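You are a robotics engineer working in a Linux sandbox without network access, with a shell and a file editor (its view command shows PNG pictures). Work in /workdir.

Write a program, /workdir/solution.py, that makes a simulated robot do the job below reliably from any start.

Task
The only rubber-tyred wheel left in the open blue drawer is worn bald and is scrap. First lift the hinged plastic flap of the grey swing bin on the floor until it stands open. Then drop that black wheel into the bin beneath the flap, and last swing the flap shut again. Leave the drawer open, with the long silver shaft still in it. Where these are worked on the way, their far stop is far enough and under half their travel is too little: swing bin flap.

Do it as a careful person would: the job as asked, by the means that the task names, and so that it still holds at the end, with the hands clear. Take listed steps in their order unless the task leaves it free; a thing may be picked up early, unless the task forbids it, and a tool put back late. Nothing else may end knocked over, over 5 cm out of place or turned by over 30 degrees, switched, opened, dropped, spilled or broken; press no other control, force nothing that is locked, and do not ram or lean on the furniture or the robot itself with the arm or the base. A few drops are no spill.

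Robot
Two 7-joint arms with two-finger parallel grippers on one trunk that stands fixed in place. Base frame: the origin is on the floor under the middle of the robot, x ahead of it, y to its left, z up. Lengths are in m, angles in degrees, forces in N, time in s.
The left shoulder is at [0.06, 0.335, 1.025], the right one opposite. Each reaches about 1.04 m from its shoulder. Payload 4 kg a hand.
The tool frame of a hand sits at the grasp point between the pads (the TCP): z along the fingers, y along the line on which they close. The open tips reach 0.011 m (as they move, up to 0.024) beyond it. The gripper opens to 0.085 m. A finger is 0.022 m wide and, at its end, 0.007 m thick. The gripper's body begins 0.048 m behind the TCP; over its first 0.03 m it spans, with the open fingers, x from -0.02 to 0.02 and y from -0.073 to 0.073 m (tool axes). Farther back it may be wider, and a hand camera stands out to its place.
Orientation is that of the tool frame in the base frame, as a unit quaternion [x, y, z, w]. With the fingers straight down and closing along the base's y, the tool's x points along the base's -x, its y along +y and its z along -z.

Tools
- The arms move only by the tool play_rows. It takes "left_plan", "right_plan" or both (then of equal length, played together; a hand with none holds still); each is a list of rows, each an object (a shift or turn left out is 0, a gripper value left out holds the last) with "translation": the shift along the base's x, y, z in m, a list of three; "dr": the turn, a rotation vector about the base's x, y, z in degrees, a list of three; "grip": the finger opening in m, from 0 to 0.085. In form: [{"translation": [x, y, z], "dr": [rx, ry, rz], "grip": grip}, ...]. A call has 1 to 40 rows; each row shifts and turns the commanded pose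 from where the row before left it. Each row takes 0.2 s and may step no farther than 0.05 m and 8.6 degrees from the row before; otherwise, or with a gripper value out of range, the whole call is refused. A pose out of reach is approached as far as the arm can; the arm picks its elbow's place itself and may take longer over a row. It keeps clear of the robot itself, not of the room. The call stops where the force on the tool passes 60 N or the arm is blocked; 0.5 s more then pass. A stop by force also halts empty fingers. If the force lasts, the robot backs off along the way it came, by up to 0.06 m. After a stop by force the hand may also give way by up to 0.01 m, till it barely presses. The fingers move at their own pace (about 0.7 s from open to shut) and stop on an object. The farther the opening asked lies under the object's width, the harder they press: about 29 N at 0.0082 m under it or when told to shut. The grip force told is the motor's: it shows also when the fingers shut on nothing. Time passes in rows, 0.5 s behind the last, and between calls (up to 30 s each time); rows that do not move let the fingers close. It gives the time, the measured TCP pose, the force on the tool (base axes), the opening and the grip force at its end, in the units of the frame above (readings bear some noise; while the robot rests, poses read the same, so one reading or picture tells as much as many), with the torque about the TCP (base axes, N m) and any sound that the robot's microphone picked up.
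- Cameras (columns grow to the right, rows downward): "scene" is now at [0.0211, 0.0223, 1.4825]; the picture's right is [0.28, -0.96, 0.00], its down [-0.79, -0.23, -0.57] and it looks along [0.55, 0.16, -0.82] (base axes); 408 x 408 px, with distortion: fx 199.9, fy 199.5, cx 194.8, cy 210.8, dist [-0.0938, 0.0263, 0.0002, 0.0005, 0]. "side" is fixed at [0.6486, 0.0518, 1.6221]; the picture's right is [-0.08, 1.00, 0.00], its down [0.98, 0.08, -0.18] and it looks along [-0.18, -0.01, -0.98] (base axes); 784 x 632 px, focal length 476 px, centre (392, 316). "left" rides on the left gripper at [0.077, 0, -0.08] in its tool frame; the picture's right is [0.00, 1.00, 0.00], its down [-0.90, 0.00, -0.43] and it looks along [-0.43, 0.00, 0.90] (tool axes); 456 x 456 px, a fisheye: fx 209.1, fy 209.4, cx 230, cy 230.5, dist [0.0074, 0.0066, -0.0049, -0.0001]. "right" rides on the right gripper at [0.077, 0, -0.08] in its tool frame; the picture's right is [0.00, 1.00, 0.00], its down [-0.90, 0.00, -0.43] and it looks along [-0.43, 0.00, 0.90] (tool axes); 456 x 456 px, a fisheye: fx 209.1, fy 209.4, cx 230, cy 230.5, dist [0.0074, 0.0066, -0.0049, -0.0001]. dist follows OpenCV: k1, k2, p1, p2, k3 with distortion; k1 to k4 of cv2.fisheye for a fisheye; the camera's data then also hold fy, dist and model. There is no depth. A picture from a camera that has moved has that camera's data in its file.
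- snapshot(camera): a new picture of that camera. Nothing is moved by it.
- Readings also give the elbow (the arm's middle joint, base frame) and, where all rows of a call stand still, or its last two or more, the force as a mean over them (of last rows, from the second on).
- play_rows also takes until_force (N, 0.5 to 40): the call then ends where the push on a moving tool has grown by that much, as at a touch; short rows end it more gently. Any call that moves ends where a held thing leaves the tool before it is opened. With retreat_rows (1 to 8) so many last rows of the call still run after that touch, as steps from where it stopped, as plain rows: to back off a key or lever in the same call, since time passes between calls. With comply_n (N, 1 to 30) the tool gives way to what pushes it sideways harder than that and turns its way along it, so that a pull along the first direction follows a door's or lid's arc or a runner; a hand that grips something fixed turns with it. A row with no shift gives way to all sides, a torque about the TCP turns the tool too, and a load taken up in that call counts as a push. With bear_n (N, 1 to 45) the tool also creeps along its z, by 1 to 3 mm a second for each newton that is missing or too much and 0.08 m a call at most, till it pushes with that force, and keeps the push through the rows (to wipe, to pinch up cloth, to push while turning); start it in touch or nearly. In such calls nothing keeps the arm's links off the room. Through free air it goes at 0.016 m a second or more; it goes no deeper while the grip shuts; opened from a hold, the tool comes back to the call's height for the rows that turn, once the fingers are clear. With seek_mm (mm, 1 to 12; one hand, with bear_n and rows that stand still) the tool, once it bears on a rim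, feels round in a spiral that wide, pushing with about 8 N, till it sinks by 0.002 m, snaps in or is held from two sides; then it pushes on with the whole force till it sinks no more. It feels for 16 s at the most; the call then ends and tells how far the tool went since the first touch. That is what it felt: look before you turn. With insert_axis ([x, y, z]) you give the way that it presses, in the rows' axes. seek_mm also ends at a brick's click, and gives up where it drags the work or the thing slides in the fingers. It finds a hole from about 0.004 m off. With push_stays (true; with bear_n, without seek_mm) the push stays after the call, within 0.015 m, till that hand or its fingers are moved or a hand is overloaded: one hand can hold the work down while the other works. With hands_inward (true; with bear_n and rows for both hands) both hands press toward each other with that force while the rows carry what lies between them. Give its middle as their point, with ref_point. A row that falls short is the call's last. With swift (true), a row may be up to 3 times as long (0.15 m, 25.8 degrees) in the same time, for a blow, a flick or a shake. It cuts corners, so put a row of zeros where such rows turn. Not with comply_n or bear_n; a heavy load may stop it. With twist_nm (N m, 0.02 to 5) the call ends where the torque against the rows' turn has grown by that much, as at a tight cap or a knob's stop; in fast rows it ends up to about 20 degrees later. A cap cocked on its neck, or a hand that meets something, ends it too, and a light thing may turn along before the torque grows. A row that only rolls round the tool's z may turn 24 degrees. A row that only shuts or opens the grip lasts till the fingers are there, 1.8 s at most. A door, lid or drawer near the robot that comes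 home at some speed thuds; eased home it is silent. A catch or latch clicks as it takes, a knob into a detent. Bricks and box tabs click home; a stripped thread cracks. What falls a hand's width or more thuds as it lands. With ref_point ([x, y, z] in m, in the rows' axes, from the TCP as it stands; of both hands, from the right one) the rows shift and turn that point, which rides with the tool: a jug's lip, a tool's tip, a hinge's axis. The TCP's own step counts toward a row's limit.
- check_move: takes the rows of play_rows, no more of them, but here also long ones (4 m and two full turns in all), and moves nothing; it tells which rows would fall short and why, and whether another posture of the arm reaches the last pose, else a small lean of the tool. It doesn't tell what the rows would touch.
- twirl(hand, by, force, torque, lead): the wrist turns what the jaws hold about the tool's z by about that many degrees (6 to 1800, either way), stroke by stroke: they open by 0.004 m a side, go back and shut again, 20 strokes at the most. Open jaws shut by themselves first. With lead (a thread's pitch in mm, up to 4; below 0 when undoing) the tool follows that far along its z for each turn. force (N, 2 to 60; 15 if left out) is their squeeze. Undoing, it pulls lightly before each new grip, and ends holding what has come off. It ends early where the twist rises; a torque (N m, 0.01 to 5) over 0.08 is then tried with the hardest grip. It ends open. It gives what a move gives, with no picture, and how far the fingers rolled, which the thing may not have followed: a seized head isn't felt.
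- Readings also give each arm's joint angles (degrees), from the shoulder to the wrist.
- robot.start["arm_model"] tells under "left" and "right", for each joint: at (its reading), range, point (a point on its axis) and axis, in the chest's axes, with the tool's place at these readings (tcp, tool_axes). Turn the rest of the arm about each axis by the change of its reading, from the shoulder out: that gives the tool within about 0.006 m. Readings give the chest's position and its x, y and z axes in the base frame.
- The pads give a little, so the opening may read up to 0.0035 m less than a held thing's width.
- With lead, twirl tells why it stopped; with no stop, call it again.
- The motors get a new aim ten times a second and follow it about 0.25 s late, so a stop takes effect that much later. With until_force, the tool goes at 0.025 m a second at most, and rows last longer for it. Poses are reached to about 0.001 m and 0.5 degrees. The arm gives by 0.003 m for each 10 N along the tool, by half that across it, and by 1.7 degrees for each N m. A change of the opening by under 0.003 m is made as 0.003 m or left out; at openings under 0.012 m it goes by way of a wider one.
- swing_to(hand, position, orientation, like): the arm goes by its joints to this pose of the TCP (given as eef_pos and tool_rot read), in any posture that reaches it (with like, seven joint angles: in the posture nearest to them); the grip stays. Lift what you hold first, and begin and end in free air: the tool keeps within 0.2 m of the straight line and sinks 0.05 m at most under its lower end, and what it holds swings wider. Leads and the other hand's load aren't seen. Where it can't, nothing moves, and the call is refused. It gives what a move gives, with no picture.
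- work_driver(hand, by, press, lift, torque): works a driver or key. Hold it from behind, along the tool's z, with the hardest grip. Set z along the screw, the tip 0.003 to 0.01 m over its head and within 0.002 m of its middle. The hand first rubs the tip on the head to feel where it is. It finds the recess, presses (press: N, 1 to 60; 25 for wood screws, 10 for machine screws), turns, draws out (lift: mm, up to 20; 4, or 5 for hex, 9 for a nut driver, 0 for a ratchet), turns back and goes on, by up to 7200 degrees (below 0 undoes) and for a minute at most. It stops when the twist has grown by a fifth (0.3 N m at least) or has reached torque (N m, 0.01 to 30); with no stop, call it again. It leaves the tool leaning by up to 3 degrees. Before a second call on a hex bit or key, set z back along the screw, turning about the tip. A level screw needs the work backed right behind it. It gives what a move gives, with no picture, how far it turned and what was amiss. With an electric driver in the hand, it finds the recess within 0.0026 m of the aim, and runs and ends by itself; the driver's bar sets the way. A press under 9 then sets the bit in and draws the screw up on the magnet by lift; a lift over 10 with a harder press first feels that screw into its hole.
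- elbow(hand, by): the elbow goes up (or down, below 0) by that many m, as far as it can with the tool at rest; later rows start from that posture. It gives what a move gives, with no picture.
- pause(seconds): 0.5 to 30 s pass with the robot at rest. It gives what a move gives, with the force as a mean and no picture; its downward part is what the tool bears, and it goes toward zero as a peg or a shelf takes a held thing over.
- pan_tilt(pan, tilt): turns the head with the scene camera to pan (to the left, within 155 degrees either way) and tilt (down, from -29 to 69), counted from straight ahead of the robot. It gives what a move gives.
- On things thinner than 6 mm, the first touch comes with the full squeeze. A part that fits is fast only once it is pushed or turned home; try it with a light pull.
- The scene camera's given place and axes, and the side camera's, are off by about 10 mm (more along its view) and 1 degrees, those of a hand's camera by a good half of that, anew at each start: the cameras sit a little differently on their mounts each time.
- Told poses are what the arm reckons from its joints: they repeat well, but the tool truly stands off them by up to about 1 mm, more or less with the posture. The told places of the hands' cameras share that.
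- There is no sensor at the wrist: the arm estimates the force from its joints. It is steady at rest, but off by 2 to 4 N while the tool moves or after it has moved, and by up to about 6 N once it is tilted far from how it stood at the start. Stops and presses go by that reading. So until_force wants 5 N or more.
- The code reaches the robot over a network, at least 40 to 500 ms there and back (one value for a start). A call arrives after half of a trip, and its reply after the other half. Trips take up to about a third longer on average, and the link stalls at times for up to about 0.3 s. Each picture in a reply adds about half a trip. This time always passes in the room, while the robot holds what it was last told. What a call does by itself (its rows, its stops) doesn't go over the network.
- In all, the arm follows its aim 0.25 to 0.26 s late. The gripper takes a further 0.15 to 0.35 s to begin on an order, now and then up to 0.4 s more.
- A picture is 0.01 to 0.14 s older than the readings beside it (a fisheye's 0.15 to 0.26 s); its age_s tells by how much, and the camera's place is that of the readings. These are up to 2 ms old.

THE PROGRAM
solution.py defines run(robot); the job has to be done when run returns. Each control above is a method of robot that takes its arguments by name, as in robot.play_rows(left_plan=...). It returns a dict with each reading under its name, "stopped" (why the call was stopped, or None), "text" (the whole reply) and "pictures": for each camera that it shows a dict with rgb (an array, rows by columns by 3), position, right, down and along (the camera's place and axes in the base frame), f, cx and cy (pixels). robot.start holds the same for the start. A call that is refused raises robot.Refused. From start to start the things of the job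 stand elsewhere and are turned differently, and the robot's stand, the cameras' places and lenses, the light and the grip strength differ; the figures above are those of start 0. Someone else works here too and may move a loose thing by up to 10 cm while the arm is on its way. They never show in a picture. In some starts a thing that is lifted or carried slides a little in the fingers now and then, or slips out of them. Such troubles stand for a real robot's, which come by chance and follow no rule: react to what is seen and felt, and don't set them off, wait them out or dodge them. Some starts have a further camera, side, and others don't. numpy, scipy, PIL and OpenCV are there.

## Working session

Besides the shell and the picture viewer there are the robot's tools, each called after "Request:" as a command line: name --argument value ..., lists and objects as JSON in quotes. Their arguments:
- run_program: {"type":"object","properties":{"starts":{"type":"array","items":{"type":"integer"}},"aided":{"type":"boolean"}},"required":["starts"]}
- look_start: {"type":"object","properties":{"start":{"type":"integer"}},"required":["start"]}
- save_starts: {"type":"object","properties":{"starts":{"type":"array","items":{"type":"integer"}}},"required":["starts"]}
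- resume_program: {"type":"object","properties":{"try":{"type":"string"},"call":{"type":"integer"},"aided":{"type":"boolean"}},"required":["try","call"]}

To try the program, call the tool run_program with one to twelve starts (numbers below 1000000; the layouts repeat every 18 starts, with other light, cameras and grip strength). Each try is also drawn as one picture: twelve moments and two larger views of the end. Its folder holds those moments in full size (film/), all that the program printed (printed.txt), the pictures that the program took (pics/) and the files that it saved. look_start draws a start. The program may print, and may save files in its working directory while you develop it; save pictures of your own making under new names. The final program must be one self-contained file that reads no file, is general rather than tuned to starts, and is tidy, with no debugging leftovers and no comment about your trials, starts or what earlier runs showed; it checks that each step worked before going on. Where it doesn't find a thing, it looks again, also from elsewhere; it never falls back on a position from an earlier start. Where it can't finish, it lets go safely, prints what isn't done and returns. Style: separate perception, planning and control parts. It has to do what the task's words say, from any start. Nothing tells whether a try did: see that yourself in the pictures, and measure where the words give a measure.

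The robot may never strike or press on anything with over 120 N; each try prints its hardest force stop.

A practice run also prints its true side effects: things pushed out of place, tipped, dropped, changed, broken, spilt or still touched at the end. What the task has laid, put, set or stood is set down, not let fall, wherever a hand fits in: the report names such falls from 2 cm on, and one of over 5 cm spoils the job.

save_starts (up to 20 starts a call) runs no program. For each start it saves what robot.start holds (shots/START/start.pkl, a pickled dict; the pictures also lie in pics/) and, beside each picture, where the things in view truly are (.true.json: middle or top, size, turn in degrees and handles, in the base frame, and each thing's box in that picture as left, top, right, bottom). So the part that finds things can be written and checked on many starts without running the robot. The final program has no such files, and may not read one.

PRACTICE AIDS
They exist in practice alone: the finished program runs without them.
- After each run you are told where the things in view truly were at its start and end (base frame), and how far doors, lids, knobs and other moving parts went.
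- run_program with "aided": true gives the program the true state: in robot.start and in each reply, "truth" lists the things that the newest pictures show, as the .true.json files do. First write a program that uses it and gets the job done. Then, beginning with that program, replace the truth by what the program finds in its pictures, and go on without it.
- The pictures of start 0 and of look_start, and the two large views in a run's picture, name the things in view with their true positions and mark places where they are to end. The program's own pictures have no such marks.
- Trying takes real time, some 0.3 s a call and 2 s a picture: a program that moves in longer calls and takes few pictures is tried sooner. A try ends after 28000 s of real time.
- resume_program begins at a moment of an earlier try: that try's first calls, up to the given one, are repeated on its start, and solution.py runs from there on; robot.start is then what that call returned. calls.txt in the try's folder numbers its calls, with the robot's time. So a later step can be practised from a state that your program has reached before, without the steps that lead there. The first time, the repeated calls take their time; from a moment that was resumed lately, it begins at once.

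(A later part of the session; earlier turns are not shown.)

Request:
run_program --starts '[200,201,202,203,204,205,206,207,208,209,210,211]'

```text
start 200: the program ran to its end; ended at 202 s after 87 calls; force stops 0; side effects: none; picture: runs/015_start200/film.png
truly, at the start (base frame, m): swing bin flap middle [0.475, 0.232, 0.456], turned to 0.0 degrees (shut 0.0, open -62.0); bald wheel middle [0.766, -0.363, 0.702], turned -32.0 degrees; swing bin middle [0.477, 0.232, 0.249], turned -101.0 degrees; hex shaft middle [0.74, -0.095, 0.695], turned -90.0 degrees; wheel drawer middle [0.805, -0.195, 0.71], slid to 0.3 (shut 0.0, open 0.4)
truly, at the end (base frame, m): swing bin flap middle [0.476, 0.231, 0.456], turned to 0.7 degrees (shut 0.0, open -62.0); bald wheel middle [0.526, 0.168, 0.017], turned 16.0 degrees; swing bin middle [0.478, 0.231, 0.249], turned -101.0 degrees
truly, parts that move: swing bin flap turns from 0 (shut) to -62 (open) degrees: 0 at the start, -60.6 to 0.7 on the way, 0.7 at the end; wheel drawer slides from 0 (shut) to 400 (open) mm: 300 at the start, 299.9 to 300 on the way, 299.9 at the end
Done: find the drawer and the bin.
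Done: lift the flap open.
Done: drop the wheel into the bin.
Done: swing the flap shut.

start 201: the program ran to its end; ended at 204 s after 88 calls; force stops 0; side effects: none; picture: runs/015_start201/film.png
truly, at the start (base frame, m): swing bin flap middle [0.554, 0.274, 0.456], turned to 0.0 degrees (shut 0.0, open -62.0); bald wheel middle [0.828, -0.207, 0.702], turned 113.0 degrees; swing bin middle [0.552, 0.273, 0.249], turned 121.0 degrees; hex shaft middle [0.79, -0.045, 0.695], turned -90.0 degrees
truly, at the end (base frame, m): swing bin flap middle [0.551, 0.272, 0.455], turned to 2.1 degrees (shut 0.0, open -62.0); bald wheel middle [0.499, 0.248, 0.017], turned 169.0 degrees; swing bin middle [0.55, 0.271, 0.249], turned 121.0 degrees
truly, parts that move: swing bin flap turns from 0 (shut) to -62 (open) degrees: 0 at the start, -60.8 to 2.1 on the way, 2.1 at the end; wheel drawer slides from 0 (shut) to 400 (open) mm: 300 at the start, 300 to 300 on the way, 300 at the end
Done: find the drawer and the bin.
Done: lift the flap open.
Done: drop the wheel into the bin.
Done: swing the flap shut.

start 202: the program ran to its end; ended at 240 s after 95 calls; force stops 0; side effects: none; picture: runs/015_start202/film.png
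truly, at the start (base frame, m): swing bin flap middle [0.744, 0.513, 0.456], turned to 0.0 degrees (shut 0.0, open -62.0); bald wheel middle [0.826, -0.189, 0.702], turned -131.0 degrees; swing bin middle [0.744, 0.511, 0.249], turned -175.0 degrees
truly, at the end (base frame, m): swing bin flap middle [0.744, 0.513, 0.456], turned to -1.1 degrees (shut 0.0, open -62.0); bald wheel middle [0.712, 0.57, 0.039], turned -116.0 degrees; swing bin middle [0.744, 0.51, 0.249], turned -175.0 degrees
truly, parts that move: swing bin flap turns from 0 (shut) to -62 (open) degrees: 0 at the start, -62 to 0 on the way, -1.1 at the end; wheel drawer slides from 0 (shut) to 400 (open) mm: 300 at the start, 299.9 to 300 on the way, 299.9 at the end; gear drawer slides from 0 (shut) to 400 (open) mm: 0 at the start, 0 to 0 on the way, 0 at the end
Done: find the drawer and the bin.
Done: lift the flap open.
Done: drop the wheel into the bin.
Done: swing the flap shut.

start 203: the program ran to its end; ended at 201 s after 77 calls; force stops 0; side effects: none; picture: runs/015_start203/film.png
truly, at the start (base frame, m): swing bin flap middle [0.624, 0.476, 0.456], turned to 0.0 degrees (shut 0.0, open -62.0); bald wheel middle [0.787, -0.163, 0.702], turned -52.0 degrees; swing bin middle [0.623, 0.478, 0.249], turned 28.0 degrees; hex shaft middle [0.74, -0.045, 0.695], turned -90.0 degrees; wheel drawer middle [0.805, -0.145, 0.71], slid to 0.3 (shut 0.0, open 0.4)
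truly, at the end (base frame, m): swing bin flap middle [0.626, 0.477, 0.456], turned to 0.1 degrees (shut 0.0, open -62.0); bald wheel middle [0.597, 0.508, 0.017], turned 88.0 degrees; swing bin middle [0.625, 0.479, 0.249], turned 28.0 degrees
truly, parts that move: swing bin flap turns from 0 (shut) to -62 (open) degrees: 0 at the start, -62 to 0.1 on the way, 0.1 at the end; wheel drawer slides from 0 (shut) to 400 (open) mm: 300 at the start, 300 to 300 on the way, 300 at the end; gear drawer slides from 0 (shut) to 400 (open) mm: 0 at the start, 0 to 0 on the way, 0 at the end
Done: find the drawer and the bin.
Done: lift the flap open.
Done: drop the wheel into the bin.
Done: swing the flap shut.

start 204: the program ran to its end; ended at 192 s after 82 calls; force stops 0; side effects: none; picture: runs/015_start204/film.png
truly, at the start (base frame, m): swing bin flap middle [0.435, 0.314, 0.456], turned to 0.0 degrees (shut 0.0, open -62.0); bald wheel middle [0.672, -0.141, 0.702], turned -105.0 degrees; swing bin middle [0.435, 0.316, 0.249], turned -8.0 degrees; hex shaft middle [0.74, 0.005, 0.695], turned -90.0 degrees; wheel drawer middle [0.805, -0.095, 0.71], slid to 0.3 (shut 0.0, open 0.4)
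truly, at the end (base frame, m): swing bin flap middle [0.436, 0.321, 0.456], turned to 0.6 degrees (shut 0.0, open -62.0); bald wheel middle [0.458, 0.339, 0.017], turned 87.0 degrees; swing bin middle [0.436, 0.323, 0.249], turned -8.0 degrees
truly, parts that move: swing bin flap turns from 0 (shut) to -62 (open) degrees: 0 at the start, -60.9 to 0.6 on the way, 0.6 at the end; wheel drawer slides from 0 (shut) to 400 (open) mm: 300 at the start, 300 to 300 on the way, 300 at the end
Done: find the drawer and the bin.
Done: lift the flap open.
Done: drop the wheel into the bin.
Done: swing the flap shut.

start 205: the program ran to its end; ended at 198 s after 85 calls; force stops 0; side effects: none; picture: runs/015_start205/film.png
truly, at the start (base frame, m): swing bin flap middle [0.501, 0.225, 0.456], turned to 0.0 degrees (shut 0.0, open -62.0); bald wheel middle [0.724, -0.309, 0.702], turned -101.0 degrees; swing bin middle [0.5, 0.223, 0.249], turned 160.0 degrees; hex shaft middle [0.74, -0.045, 0.695], turned -90.0 degrees; wheel drawer middle [0.805, -0.145, 0.71], slid to 0.3 (shut 0.0, open 0.4)
truly, at the end (base frame, m): swing bin flap middle [0.503, 0.23, 0.456], turned to 0.7 degrees (shut 0.0, open -62.0); bald wheel middle [0.486, 0.177, 0.017], turned -71.0 degrees; swing bin middle [0.502, 0.228, 0.249], turned 160.0 degrees
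truly, parts that move: swing bin flap turns from 0 (shut) to -62 (open) degrees: 0 at the start, -62 to 0.7 on the way, 0.7 at the end; wheel drawer slides from 0 (shut) to 400 (open) mm: 300 at the start, 300 to 300 on the way, 300 at the end
Done: find the drawer and the bin.
Done: lift the flap open.
Done: drop the wheel into the bin.
Done: swing the flap shut.

start 206: the program ran to its end; ended at 225 s after 91 calls; force stops 0; side effects: none; picture: runs/015_start206/film.png
truly, at the start (base frame, m): swing bin flap middle [0.554, 0.349, 0.456], turned to 0.0 degrees (shut 0.0, open -62.0); bald wheel middle [0.719, -0.323, 0.702], turned -124.0 degrees; swing bin middle [0.552, 0.349, 0.249], turned 99.0 degrees; hex shaft middle [0.74, -0.045, 0.695], turned -90.0 degrees; wheel drawer middle [0.805, -0.145, 0.71], slid to 0.3 (shut 0.0, open 0.4)
truly, at the end (base frame, m): swing bin flap middle [0.551, 0.346, 0.456], turned to -0.2 degrees (shut 0.0, open -62.0); bald wheel middle [0.52, 0.369, 0.017], turned -144.0 degrees; swing bin middle [0.549, 0.346, 0.249], turned 99.0 degrees
truly, parts that move: swing bin flap turns from 0 (shut) to -62 (open) degrees: 0 at the start, -62 to 0.2 on the way, -0.2 at the end; wheel drawer slides from 0 (shut) to 400 (open) mm: 300 at the start, 299.9 to 300 on the way, 299.9 at the end
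Done: find the drawer and the bin.
Done: lift the flap open.
Done: drop the wheel into the bin.
Done: swing the flap shut.

start 207: the program ran to its end; ended at 217 s after 97 calls; force stops 0; side effects: none; picture: runs/015_start207/film.png
truly, at the start (base frame, m): swing bin flap middle [0.503, 0.346, 0.456], turned to 0.0 degrees (shut 0.0, open -62.0); bald wheel middle [0.735, -0.195, 0.702], turned 112.0 degrees; swing bin middle [0.504, 0.348, 0.249], turned -32.0 degrees; hex shaft middle [0.79, -0.045, 0.695], turned -90.0 degrees
truly, at the end (base frame, m): swing bin flap middle [0.507, 0.35, 0.456], turned to 0.2 degrees (shut 0.0, open -62.0); bald wheel middle [0.456, 0.313, 0.017], turned 89.0 degrees; swing bin middle [0.508, 0.352, 0.249], turned -33.0 degrees
truly, parts that move: swing bin flap turns from 0 (shut) to -62 (open) degrees: 0 at the start, -61.1 to 0.2 on the way, 0.2 at the end; wheel drawer slides from 0 (shut) to 400 (open) mm: 300 at the start, 300 to 300 on the way, 300 at the end; gear drawer slides from 0 (shut) to 400 (open) mm: 0 at the start, 0 to 0 on the way, 0 at the end
Done: find the drawer and the bin.
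Done: lift the flap open.
Done: drop the wheel into the bin.
Done: swing the flap shut.

start 208: the program ran to its end; ended at 220 s after 86 calls; force stops 0; side effects: none; picture: runs/015_start208/film.png
truly, at the start (base frame, m): swing bin flap middle [0.487, 0.258, 0.456], turned to 0.0 degrees (shut 0.0, open -62.0); bald wheel middle [0.774, -0.207, 0.702], turned 51.0 degrees; swing bin middle [0.485, 0.26, 0.249], turned 41.0 degrees; hex shaft middle [0.74, 0.005, 0.695], turned -90.0 degrees; wheel drawer middle [0.805, -0.095, 0.71], slid to 0.3 (shut 0.0, open 0.4)
truly, at the end (base frame, m): swing bin flap middle [0.486, 0.259, 0.455], turned to 1.4 degrees (shut 0.0, open -62.0); bald wheel middle [0.393, 0.256, 0.017], turned 83.0 degrees; swing bin middle [0.485, 0.26, 0.249], turned 41.0 degrees
truly, parts that move: swing bin flap turns from 0 (shut) to -62 (open) degrees: 0 at the start, -62 to 1.4 on the way, 1.4 at the end; wheel drawer slides from 0 (shut) to 400 (open) mm: 300 at the start, 300 to 300 on the way, 300 at the end
Done: find the drawer and the bin.
Done: lift the flap open.
Done: drop the wheel into the bin.
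Done: swing the flap shut.

start 209: the program ran to its end; ended at 199 s after 84 calls; force stops 0; side effects: none; picture: runs/015_start209/film.png
truly, at the start (base frame, m): swing bin flap middle [0.705, 0.223, 0.456], turned to 0.0 degrees (shut 0.0, open -62.0); bald wheel middle [0.779, -0.355, 0.702], turned 128.0 degrees; swing bin middle [0.703, 0.223, 0.249], turned 90.0 degrees; hex shaft middle [0.74, -0.095, 0.695], turned -90.0 degrees; wheel drawer middle [0.805, -0.195, 0.71], slid to 0.3 (shut 0.0, open 0.4)
truly, at the end (base frame, m): swing bin flap middle [0.701, 0.223, 0.456], turned to -0.2 degrees (shut 0.0, open -62.0); bald wheel middle [0.669, 0.306, 0.039], turned -132.0 degrees; swing bin middle [0.698, 0.223, 0.249], turned 89.0 degrees
truly, parts that move: swing bin flap turns from 0 (shut) to -62 (open) degrees: 0 at the start, -61.2 to 0 on the way, -0.2 at the end; wheel drawer slides from 0 (shut) to 400 (open) mm: 300 at the start, 300 to 300 on the way, 300 at the end; gear drawer slides from 0 (shut) to 400 (open) mm: 0 at the start, 0 to 0 on the way, 0 at the end
Done: find the drawer and the bin.
Done: lift the flap open.
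Done: drop the wheel into the bin.
Done: swing the flap shut.

start 210: the program ran to its end; ended at 183 s after 77 calls; force stops 0; side effects: none; picture: runs/015_start210/film.png
truly, at the start (base frame, m): swing bin flap middle [0.576, 0.294, 0.456], turned to 0.0 degrees (shut 0.0, open -62.0); bald wheel middle [0.733, -0.184, 0.702], turned -64.0 degrees; swing bin middle [0.577, 0.296, 0.249], turned -15.0 degrees; hex shaft middle [0.74, -0.045, 0.695], turned -90.0 degrees; wheel drawer middle [0.805, -0.145, 0.71], slid to 0.3 (shut 0.0, open 0.4)
truly, at the end (base frame, m): swing bin flap middle [0.578, 0.295, 0.456], turned to -0.2 degrees (shut 0.0, open -62.0); bald wheel middle [0.508, 0.253, 0.017], turned -92.0 degrees; swing bin middle [0.579, 0.297, 0.249], turned -15.0 degrees
truly, parts that move: swing bin flap turns from 0 (shut) to -62 (open) degrees: 0 at the start, -62 to 0.5 on the way, -0.2 at the end; wheel drawer slides from 0 (shut) to 400 (open) mm: 300 at the start, 300 to 300 on the way, 300 at the end; gear drawer slides from 0 (shut) to 400 (open) mm: 0 at the start, 0 to 0 on the way, 0 at the end
Done: find the drawer and the bin.
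Done: lift the flap open.
Done: drop the wheel into the bin.
Done: swing the flap shut.

start 211: the program ran to its end; ended at 169 s after 77 calls; force stops 0; side effects: none; picture: runs/015_start211/film.png
truly, at the start (base frame, m): swing bin flap middle [0.634, 0.435, 0.456], turned to 0.0 degrees (shut 0.0, open -62.0); bald wheel middle [0.745, -0.185, 0.702], turned -152.0 degrees; swing bin middle [0.635, 0.433, 0.249], turned -143.0 degrees
truly, at the end (base frame, m): swing bin flap middle [0.634, 0.435, 0.456], turned to 0.7 degrees (shut 0.0, open -62.0); bald wheel middle [0.645, 0.374, 0.017], turned -148.0 degrees; swing bin middle [0.635, 0.433, 0.249], turned -143.0 degrees
truly, parts that move: swing bin flap turns from 0 (shut) to -62 (open) degrees: 0 at the start, -62 to 0.7 on the way, 0.7 at the end; wheel drawer slides from 0 (shut) to 400 (open) mm: 300 at the start, 300 to 300 on the way, 300 at the end; gear drawer slides from 0 (shut) to 400 (open) mm: 0 at the start, 0 to 0 on the way, 0 at the end; module two wheel turns from 0 (shut) to 360 (open) degrees: -0 at the start, -0 to -0 on the way, -0 at the end; module two steering fork turns from 0 (shut) to 360 (open) degrees: 172 at the start, 172 to 172 on the way, 172 at the end
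Done: find the drawer and the bin.
Done: lift the flap open.
Done: drop the wheel into the bin.
Done: swing the flap shut.
```

View /workdir/runs/015_start201/film.png

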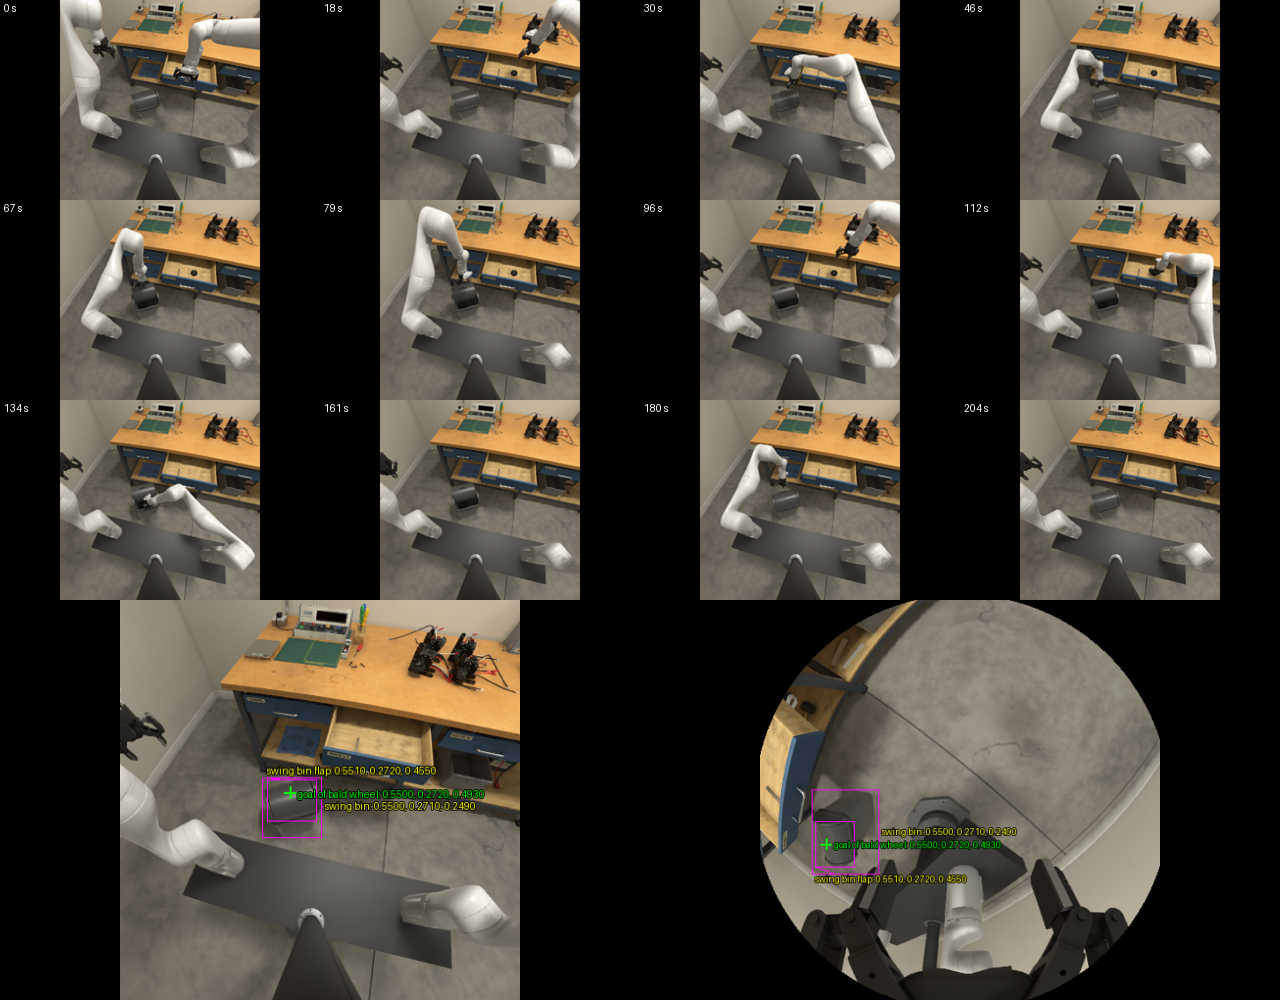

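```bash
cd /workdir && cp solution.py good_v3.py && cat runs/015_start201/calls.txt | head -100
```

```text
1 4.7 s swing_to
2 7.8 s swing_to
3 10.9 s swing_to
4 13.4 s swing_to
5 16.0 s swing_to
6 18.5 s swing_to
7 19.6 s pause
8 19.7 s snapshot
9 23.8 s swing_to
10 26.6 s swing_to
11 28.5 s swing_to
12 29.6 s swing_to
13 30.7 s pause
14 30.8 s snapshot
15 33.8 s swing_to
16 35.0 s swing_to
17 37.0 s swing_to
18 39.1 s swing_to
19 41.2 s swing_to
20 43.7 s swing_to
21 46.5 s swing_to
22 47.5 s pause
23 47.6 s snapshot
24 50.8 s play_rows
25 52.1 s play_rows
26 60.7 s play_rows
27 63.7 s play_rows
28 64.9 s play_rows
29 67.1 s play_rows
30 69.4 s swing_to
31 72.6 s swing_to
32 75.8 s swing_to
33 79.2 s swing_to
34 80.3 s pause
35 80.4 s snapshot
36 85.7 s swing_to
37 88.4 s swing_to
38 91.1 s swing_to
39 94.0 s swing_to
40 96.2 s swing_to
41 97.3 s pause
42 97.4 s snapshot
43 102.6 s swing_to
44 104.7 s swing_to
45 105.8 s pause
46 106.0 s snapshot
47 111.6 s play_rows
48 112.8 s play_rows
49 115.2 s play_rows
50 116.6 s swing_to
51 119.2 s swing_to
52 120.9 s swing_to
53 122.8 s swing_to
54 124.0 s swing_to
55 124.9 s swing_to
56 126.0 s pause
57 126.1 s snapshot
58 134.5 s play_rows
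59 135.7 s play_rows
60 137.3 s pause
61 140.3 s play_rows
62 142.6 s swing_to
63 145.0 s swing_to
64 146.1 s pause
65 146.2 s snapshot
66 152.4 s swing_to
67 154.1 s swing_to
68 156.6 s swing_to
69 159.1 s swing_to
70 160.7 s play_rows
71 162.9 s swing_to
72 165.3 s swing_to
73 166.4 s pause
74 166.5 s snapshot
75 170.0 s play_rows
76 177.4 s play_rows
77 179.8 s play_rows
78 182.0 s swing_to
79 184.8 s swing_to
80 187.7 s swing_to
81 190.6 s swing_to
82 192.2 s play_rows
83 193.3 s pause
84 193.4 s snapshot
85 197.9 s swing_to
86 200.7 s swing_to
87 203.5 s swing_to
88 204.3 s swing_to
```

Request:
run_program --starts '[212,213,214,215,216,217,500003,612346,723461,834572,945689,156794]'

```text
start 212: the program ran to its end; ended at 194 s after 78 calls; force stops 0; side effects: none; picture: runs/016_start212/film.png
truly, at the start (base frame, m): swing bin flap middle [0.443, 0.436, 0.456], turned to 0.0 degrees (shut 0.0, open -62.0); bald wheel middle [0.76, -0.127, 0.702], turned 99.0 degrees; swing bin middle [0.445, 0.435, 0.249], turned -130.0 degrees; hex shaft middle [0.74, 0.005, 0.695], turned -90.0 degrees; wheel drawer middle [0.805, -0.095, 0.71], slid to 0.3 (shut 0.0, open 0.4)
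truly, at the end (base frame, m): swing bin flap middle [0.443, 0.436, 0.456], turned to -1.0 degrees (shut 0.0, open -62.0); bald wheel middle [0.362, 0.42, 0.017], turned 12.0 degrees; swing bin middle [0.445, 0.434, 0.249], turned -129.0 degrees
truly, parts that move: swing bin flap turns from 0 (shut) to -62 (open) degrees: 0 at the start, -62 to 0.1 on the way, -1 at the end; wheel drawer slides from 0 (shut) to 400 (open) mm: 300 at the start, 300 to 300 on the way, 300 at the end
Done: find the drawer and the bin.
Done: lift the flap open.
Done: drop the wheel into the bin.
Done: swing the flap shut.

start 213: the program ran to its end; ended at 187 s after 84 calls; force stops 0; side effects: none; picture: runs/016_start213/film.png
truly, at the start (base frame, m): swing bin flap middle [0.633, 0.318, 0.456], turned to 0.0 degrees (shut 0.0, open -62.0); bald wheel middle [0.836, -0.133, 0.702], turned -3.0 degrees; swing bin middle [0.634, 0.316, 0.249], turned -139.0 degrees
truly, at the end (base frame, m): swing bin flap middle [0.634, 0.317, 0.456], turned to 1.1 degrees (shut 0.0, open -62.0); bald wheel middle [0.709, 0.314, 0.017], turned 28.0 degrees; swing bin middle [0.635, 0.316, 0.249], turned -139.0 degrees
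truly, parts that move: swing bin flap turns from 0 (shut) to -62 (open) degrees: 0 at the start, -62 to 1.1 on the way, 1.1 at the end; wheel drawer slides from 0 (shut) to 400 (open) mm: 300 at the start, 300 to 300 on the way, 300 at the end
Done: find the drawer and the bin.
Done: lift the flap open.
Done: drop the wheel into the bin.
Done: swing the flap shut.

start 214: the program ran to its end; ended at 473 s after 170 calls; force stops 0; side effects: none; picture: runs/016_start214/film.png
truly, at the start (base frame, m): swing bin flap middle [0.726, 0.151, 0.456], turned to 0.0 degrees (shut 0.0, open -62.0); bald wheel middle [0.771, -0.245, 0.702], turned 141.0 degrees; swing bin middle [0.726, 0.153, 0.249], turned 6.0 degrees; wheel drawer middle [0.805, -0.095, 0.71], slid to 0.3 (shut 0.0, open 0.4); hex shaft middle [0.74, 0.005, 0.695], turned -90.0 degrees
truly, at the end (base frame, m): swing bin flap middle [0.725, 0.152, 0.456], turned to -0.3 degrees (shut 0.0, open -62.0); bald wheel middle [0.714, 0.213, 0.039], turned -149.0 degrees; swing bin middle [0.724, 0.154, 0.249], turned 5.0 degrees
truly, parts that move: swing bin flap turns from 0 (shut) to -62 (open) degrees: 0 at the start, -62 to 0 on the way, -0.3 at the end; wheel drawer slides from 0 (shut) to 400 (open) mm: 300 at the start, 299.9 to 300 on the way, 299.9 at the end; gear drawer slides from 0 (shut) to 400 (open) mm: 0 at the start, 0 to 0 on the way, 0 at the end
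Done: find the drawer and the bin.
Done: lift the flap open.
Done: drop the wheel into the bin.
Done: swing the flap shut.

start 215: the program ran to its end; ended at 228 s after 95 calls; force stops 0; side effects: none; picture: runs/016_start215/film.png
truly, at the start (base frame, m): swing bin flap middle [0.503, 0.366, 0.456], turned to 0.0 degrees (shut 0.0, open -62.0); bald wheel middle [0.705, -0.322, 0.702], turned -45.0 degrees; swing bin middle [0.504, 0.368, 0.249], turned -36.0 degrees; hex shaft middle [0.74, -0.095, 0.695], turned -90.0 degrees; wheel drawer middle [0.805, -0.195, 0.71], slid to 0.3 (shut 0.0, open 0.4)
truly, at the end (base frame, m): swing bin flap middle [0.505, 0.372, 0.456], turned to 1.1 degrees (shut 0.0, open -62.0); bald wheel middle [0.415, 0.366, 0.017], turned 165.0 degrees; swing bin middle [0.506, 0.373, 0.249], turned -36.0 degrees
truly, parts that move: swing bin flap turns from 0 (shut) to -62 (open) degrees: 0 at the start, -62 to 1.1 on the way, 1.1 at the end; wheel drawer slides from 0 (shut) to 400 (open) mm: 300 at the start, 300 to 300 on the way, 300 at the end; gear drawer slides from 0 (shut) to 400 (open) mm: 0 at the start, 0 to 0 on the way, 0 at the end
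Done: find the drawer and the bin.
Done: lift the flap open.
Done: drop the wheel into the bin.
Done: swing the flap shut.

start 216: the program ran to its end; ended at 201 s after 81 calls; force stops 0; side effects: none; picture: runs/016_start216/film.png
truly, at the start (base frame, m): swing bin flap middle [0.492, 0.445, 0.456], turned to 0.0 degrees (shut 0.0, open -62.0); bald wheel middle [0.779, -0.178, 0.702], turned 75.0 degrees; swing bin middle [0.491, 0.447, 0.249], turned 20.0 degrees; hex shaft middle [0.74, -0.045, 0.695], turned -90.0 degrees; wheel drawer middle [0.805, -0.145, 0.71], slid to 0.3 (shut 0.0, open 0.4)
truly, at the end (base frame, m): swing bin flap middle [0.492, 0.446, 0.456], turned to -0.2 degrees (shut 0.0, open -62.0); bald wheel middle [0.464, 0.472, 0.017], turned -152.0 degrees; swing bin middle [0.491, 0.448, 0.249], turned 20.0 degrees
truly, parts that move: swing bin flap turns from 0 (shut) to -62 (open) degrees: 0 at the start, -62 to 0.3 on the way, -0.2 at the end; wheel drawer slides from 0 (shut) to 400 (open) mm: 300 at the start, 300 to 300 on the way, 300 at the end; gear drawer slides from 0 (shut) to 400 (open) mm: 0 at the start, 0 to 0 on the way, 0 at the end
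Done: find the drawer and the bin.
Done: lift the flap open.
Done: drop the wheel into the bin.
Done: swing the flap shut.

start 217: the program ran to its end; ended at 178 s after 74 calls; force stops 0; side effects: none; picture: runs/016_start217/film.png
truly, at the start (base frame, m): swing bin flap middle [0.644, 0.555, 0.456], turned to 0.0 degrees (shut 0.0, open -62.0); bald wheel middle [0.744, -0.207, 0.702], turned 90.0 degrees; swing bin middle [0.642, 0.555, 0.249], turned 78.0 degrees; hex shaft middle [0.74, -0.045, 0.695], turned -90.0 degrees; wheel drawer middle [0.805, -0.145, 0.71], slid to 0.3 (shut 0.0, open 0.4)
truly, at the end (base frame, m): swing bin flap middle [0.639, 0.555, 0.455], turned to 1.9 degrees (shut 0.0, open -62.0); bald wheel middle [0.579, 0.565, 0.017], turned 141.0 degrees; swing bin middle [0.638, 0.556, 0.249], turned 77.0 degrees
truly, parts that move: swing bin flap turns from 0 (shut) to -62 (open) degrees: 0 at the start, -58.9 to 1.9 on the way, 1.9 at the end; wheel drawer slides from 0 (shut) to 400 (open) mm: 300 at the start, 299.9 to 300 on the way, 299.9 at the end; gear drawer slides from 0 (shut) to 400 (open) mm: 0 at the start, 0 to 0 on the way, 0 at the end
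Done: find the drawer and the bin.
Done: lift the flap open.
Done: drop the wheel into the bin.
Done: swing the flap shut.

start 500003: the program ran to its end; ended at 225 s after 96 calls; force stops 0; side effects: none; picture: runs/016_start500003/film.png
truly, at the start (base frame, m): swing bin flap middle [0.503, 0.366, 0.456], turned to 0.0 degrees (shut 0.0, open -62.0); bald wheel middle [0.705, -0.322, 0.702], turned -45.0 degrees; swing bin middle [0.504, 0.368, 0.249], turned -36.0 degrees; hex shaft middle [0.74, -0.095, 0.695], turned -90.0 degrees
truly, at the end (base frame, m): swing bin flap middle [0.506, 0.37, 0.456], turned to 0.3 degrees (shut 0.0, open -62.0); bald wheel middle [0.453, 0.346, 0.017], turned -164.0 degrees; swing bin middle [0.508, 0.372, 0.249], turned -37.0 degrees
truly, parts that move: swing bin flap turns from 0 (shut) to -62 (open) degrees: 0 at the start, -62 to 0.3 on the way, 0.3 at the end; wheel drawer slides from 0 (shut) to 400 (open) mm: 300 at the start, 300 to 300 on the way, 300 at the end; gear drawer slides from 0 (shut) to 400 (open) mm: 0 at the start, 0 to 0 on the way, 0 at the end
Done: find the drawer and the bin.
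Done: lift the flap open.
Done: drop the wheel into the bin.
Done: swing the flap shut.

start 612346: the program ran to its end; ended at 212 s after 93 calls; force stops 0; side effects: none; picture: runs/016_start612346/film.png
truly, at the start (base frame, m): swing bin flap middle [0.744, 0.513, 0.456], turned to 0.0 degrees (shut 0.0, open -62.0); bald wheel middle [0.826, -0.189, 0.702], turned -131.0 degrees; swing bin middle [0.744, 0.511, 0.249], turned -175.0 degrees
truly, at the end (base frame, m): swing bin flap middle [0.744, 0.512, 0.455], turned to 1.7 degrees (shut 0.0, open -62.0); bald wheel middle [0.775, 0.494, 0.017], turned 143.0 degrees; swing bin middle [0.744, 0.511, 0.249], turned -175.0 degrees
truly, parts that move: swing bin flap turns from 0 (shut) to -62 (open) degrees: 0 at the start, -62 to 1.7 on the way, 1.7 at the end; wheel drawer slides from 0 (shut) to 400 (open) mm: 300 at the start, 300 to 300 on the way, 300 at the end; gear drawer slides from 0 (shut) to 400 (open) mm: 0 at the start, 0 to 0 on the way, 0 at the end
Done: find the drawer and the bin.
Done: lift the flap open.
Done: drop the wheel into the bin.
Done: swing the flap shut.

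start 723461: the program ran to its end; ended at 221 s after 77 calls; force stops 0; side effects: none; picture: runs/016_start723461/film.png
truly, at the start (base frame, m): swing bin flap middle [0.624, 0.476, 0.456], turned to 0.0 degrees (shut 0.0, open -62.0); bald wheel middle [0.787, -0.163, 0.702], turned -52.0 degrees; swing bin middle [0.623, 0.478, 0.249], turned 28.0 degrees; hex shaft middle [0.74, -0.045, 0.695], turned -90.0 degrees
truly, at the end (base frame, m): swing bin flap middle [0.623, 0.479, 0.456], turned to 0.7 degrees (shut 0.0, open -62.0); bald wheel middle [0.638, 0.515, 0.017], turned 123.0 degrees; swing bin middle [0.622, 0.48, 0.249], turned 28.0 degrees
truly, parts that move: swing bin flap turns from 0 (shut) to -62 (open) degrees: 0 at the start, -62 to 0.7 on the way, 0.7 at the end; wheel drawer slides from 0 (shut) to 400 (open) mm: 300 at the start, 300 to 300 on the way, 300 at the end
Done: find the drawer and the bin.
Done: lift the flap open.
Done: drop the wheel into the bin.
Done: swing the flap shut.

start 834572: the program ran to its end; ended at 227 s after 101 calls; force stops 0; side effects: none; picture: runs/016_start834572/film.png
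truly, at the start (base frame, m): swing bin flap middle [0.475, 0.232, 0.456], turned to 0.0 degrees (shut 0.0, open -62.0); bald wheel middle [0.766, -0.363, 0.702], turned -32.0 degrees; swing bin middle [0.477, 0.232, 0.249], turned -101.0 degrees; hex shaft middle [0.74, -0.095, 0.695], turned -90.0 degrees; wheel drawer middle [0.805, -0.195, 0.71], slid to 0.3 (shut 0.0, open 0.4)
truly, at the end (base frame, m): swing bin flap middle [0.475, 0.232, 0.456], turned to 0.3 degrees (shut 0.0, open -62.0); bald wheel middle [0.516, 0.152, 0.017], turned 17.0 degrees; swing bin middle [0.477, 0.231, 0.249], turned -102.0 degrees
truly, parts that move: swing bin flap turns from 0 (shut) to -62 (open) degrees: 0 at the start, -60.3 to 0.3 on the way, 0.3 at the end; wheel drawer slides from 0 (shut) to 400 (open) mm: 300 at the start, 300 to 300 on the way, 300 at the end
Done: find the drawer and the bin.
Done: lift the flap open.
Done: drop the wheel into the bin.
Done: swing the flap shut.

start 945689: the program ran to its end; ended at 199 s after 77 calls; force stops 0; side effects: none; picture: runs/016_start945689/film.png
truly, at the start (base frame, m): swing bin flap middle [0.624, 0.476, 0.456], turned to 0.0 degrees (shut 0.0, open -62.0); bald wheel middle [0.787, -0.163, 0.702], turned -52.0 degrees; swing bin middle [0.623, 0.478, 0.249], turned 28.0 degrees
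truly, at the end (base frame, m): swing bin flap middle [0.623, 0.477, 0.456], turned to -1.2 degrees (shut 0.0, open -62.0); bald wheel middle [0.604, 0.402, 0.017], turned -66.0 degrees; swing bin middle [0.622, 0.48, 0.249], turned 28.0 degrees
truly, parts that move: swing bin flap turns from 0 (shut) to -62 (open) degrees: 0 at the start, -62 to 0.2 on the way, -1.2 at the end; wheel drawer slides from 0 (shut) to 400 (open) mm: 300 at the start, 300 to 300 on the way, 300 at the end; gear drawer slides from 0 (shut) to 400 (open) mm: 0 at the start, 0 to 0 on the way, 0 at the end
Done: find the drawer and the bin.
Done: lift the flap open.
Done: drop the wheel into the bin.
Done: swing the flap shut.

start 156794: the program ran to its end; ended at 193 s after 81 calls; force stops 0; side effects: none; picture: runs/016_start156794/film.png
truly, at the start (base frame, m): swing bin flap middle [0.443, 0.436, 0.456], turned to 0.0 degrees (shut 0.0, open -62.0); bald wheel middle [0.76, -0.127, 0.702], turned 99.0 degrees; swing bin middle [0.445, 0.435, 0.249], turned -130.0 degrees
truly, at the end (base frame, m): swing bin flap middle [0.442, 0.436, 0.455], turned to 2.3 degrees (shut 0.0, open -62.0); bald wheel middle [0.507, 0.498, 0.017], turned 147.0 degrees; swing bin middle [0.443, 0.435, 0.249], turned -129.0 degrees
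truly, parts that move: swing bin flap turns from 0 (shut) to -62 (open) degrees: 0 at the start, -62 to 2.3 on the way, 2.3 at the end; wheel drawer slides from 0 (shut) to 400 (open) mm: 300 at the start, 300 to 300 on the way, 300 at the end
Done: find the drawer and the bin.
Done: lift the flap open.
Done: drop the wheel into the bin.
Done: swing the flap shut.
```

View /workdir/runs/016_start214/film.png

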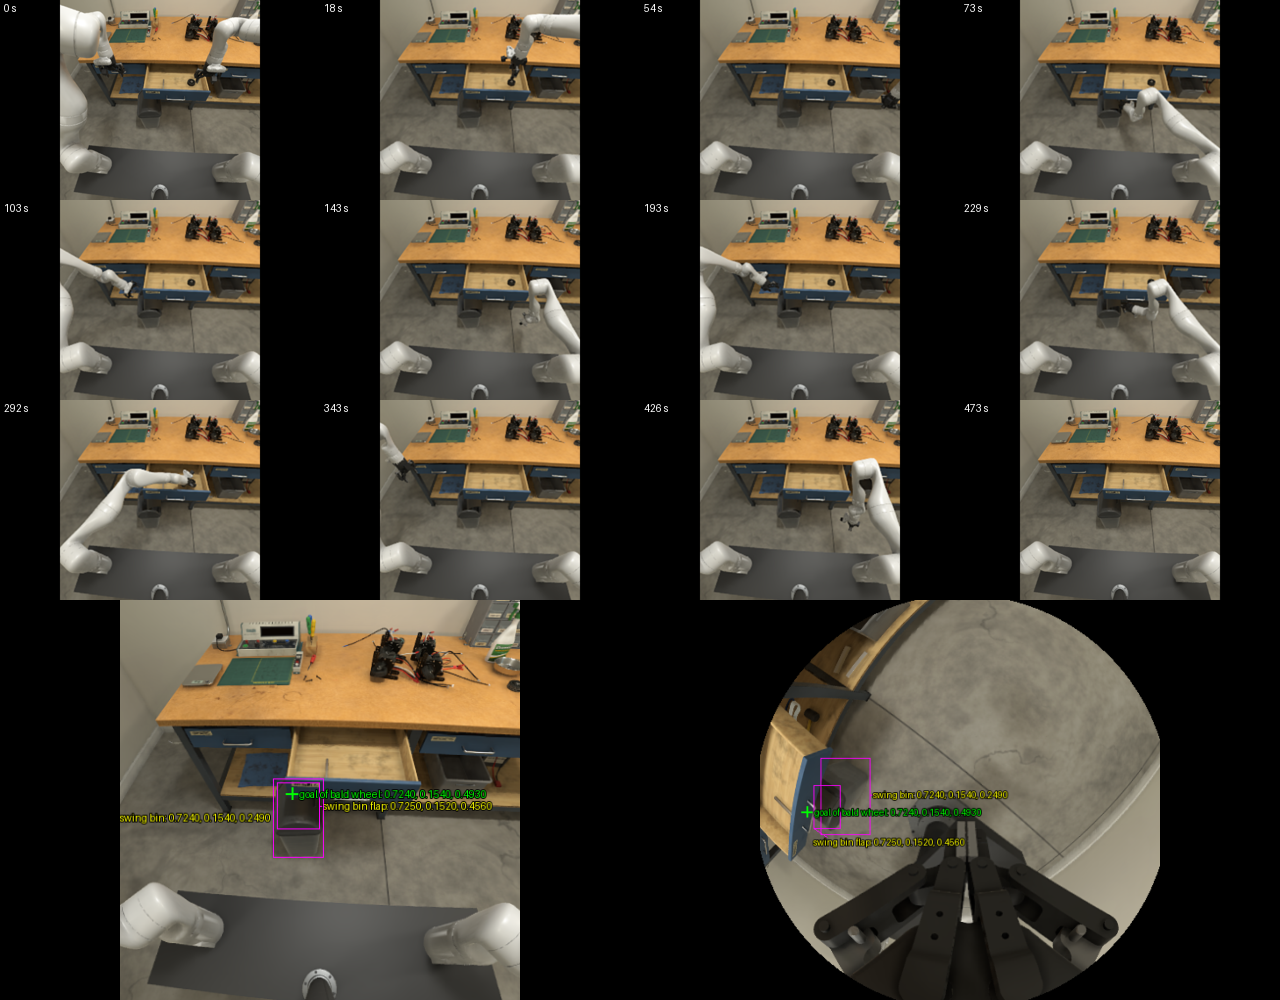

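```bash
cd /workdir && ls runs/016_start214 runs/016_start214/film runs/016_start214/pics | head -80; cat runs/016_start214/printed.txt; cmp solution.py good_v3.py && echo same
```

```text
runs/016_start214:
calls.txt
film
film.png
pics
printed.txt
solution.py

runs/016_start214/film:
00_0s.png
01_18s.png
02_54s.png
03_73s.png
04_103s.png
05_143s.png
06_193s.png
07_229s.png
08_292s.png
09_343s.png
10_426s.png
11_473s.png

runs/016_start214/pics:
000_left.json
000_left.png
000_right.json
000_right.png
000_scene.json
000_scene.png
000_side.json
000_side.png
012_right.json
012_right.png
020_left.json
020_left.png
033_right.json
033_right.png
052_left.json
052_left.png
065_right.json
065_right.png
082_left.json
082_left.png
094_right.json
094_right.png
109_left.json
109_left.png
117_right.json
117_right.png
126_left.json
126_left.png
138_left.json
138_left.png
149_left.json
149_left.png
161_right.json
161_right.png
178_left.json
178_left.png
189_right.json
189_right.png
203_left.json
203_left.png
Done: find the drawer and the bin.
Done: lift the flap open.
Done: drop the wheel into the bin.
Done: swing the flap shut.
same
```

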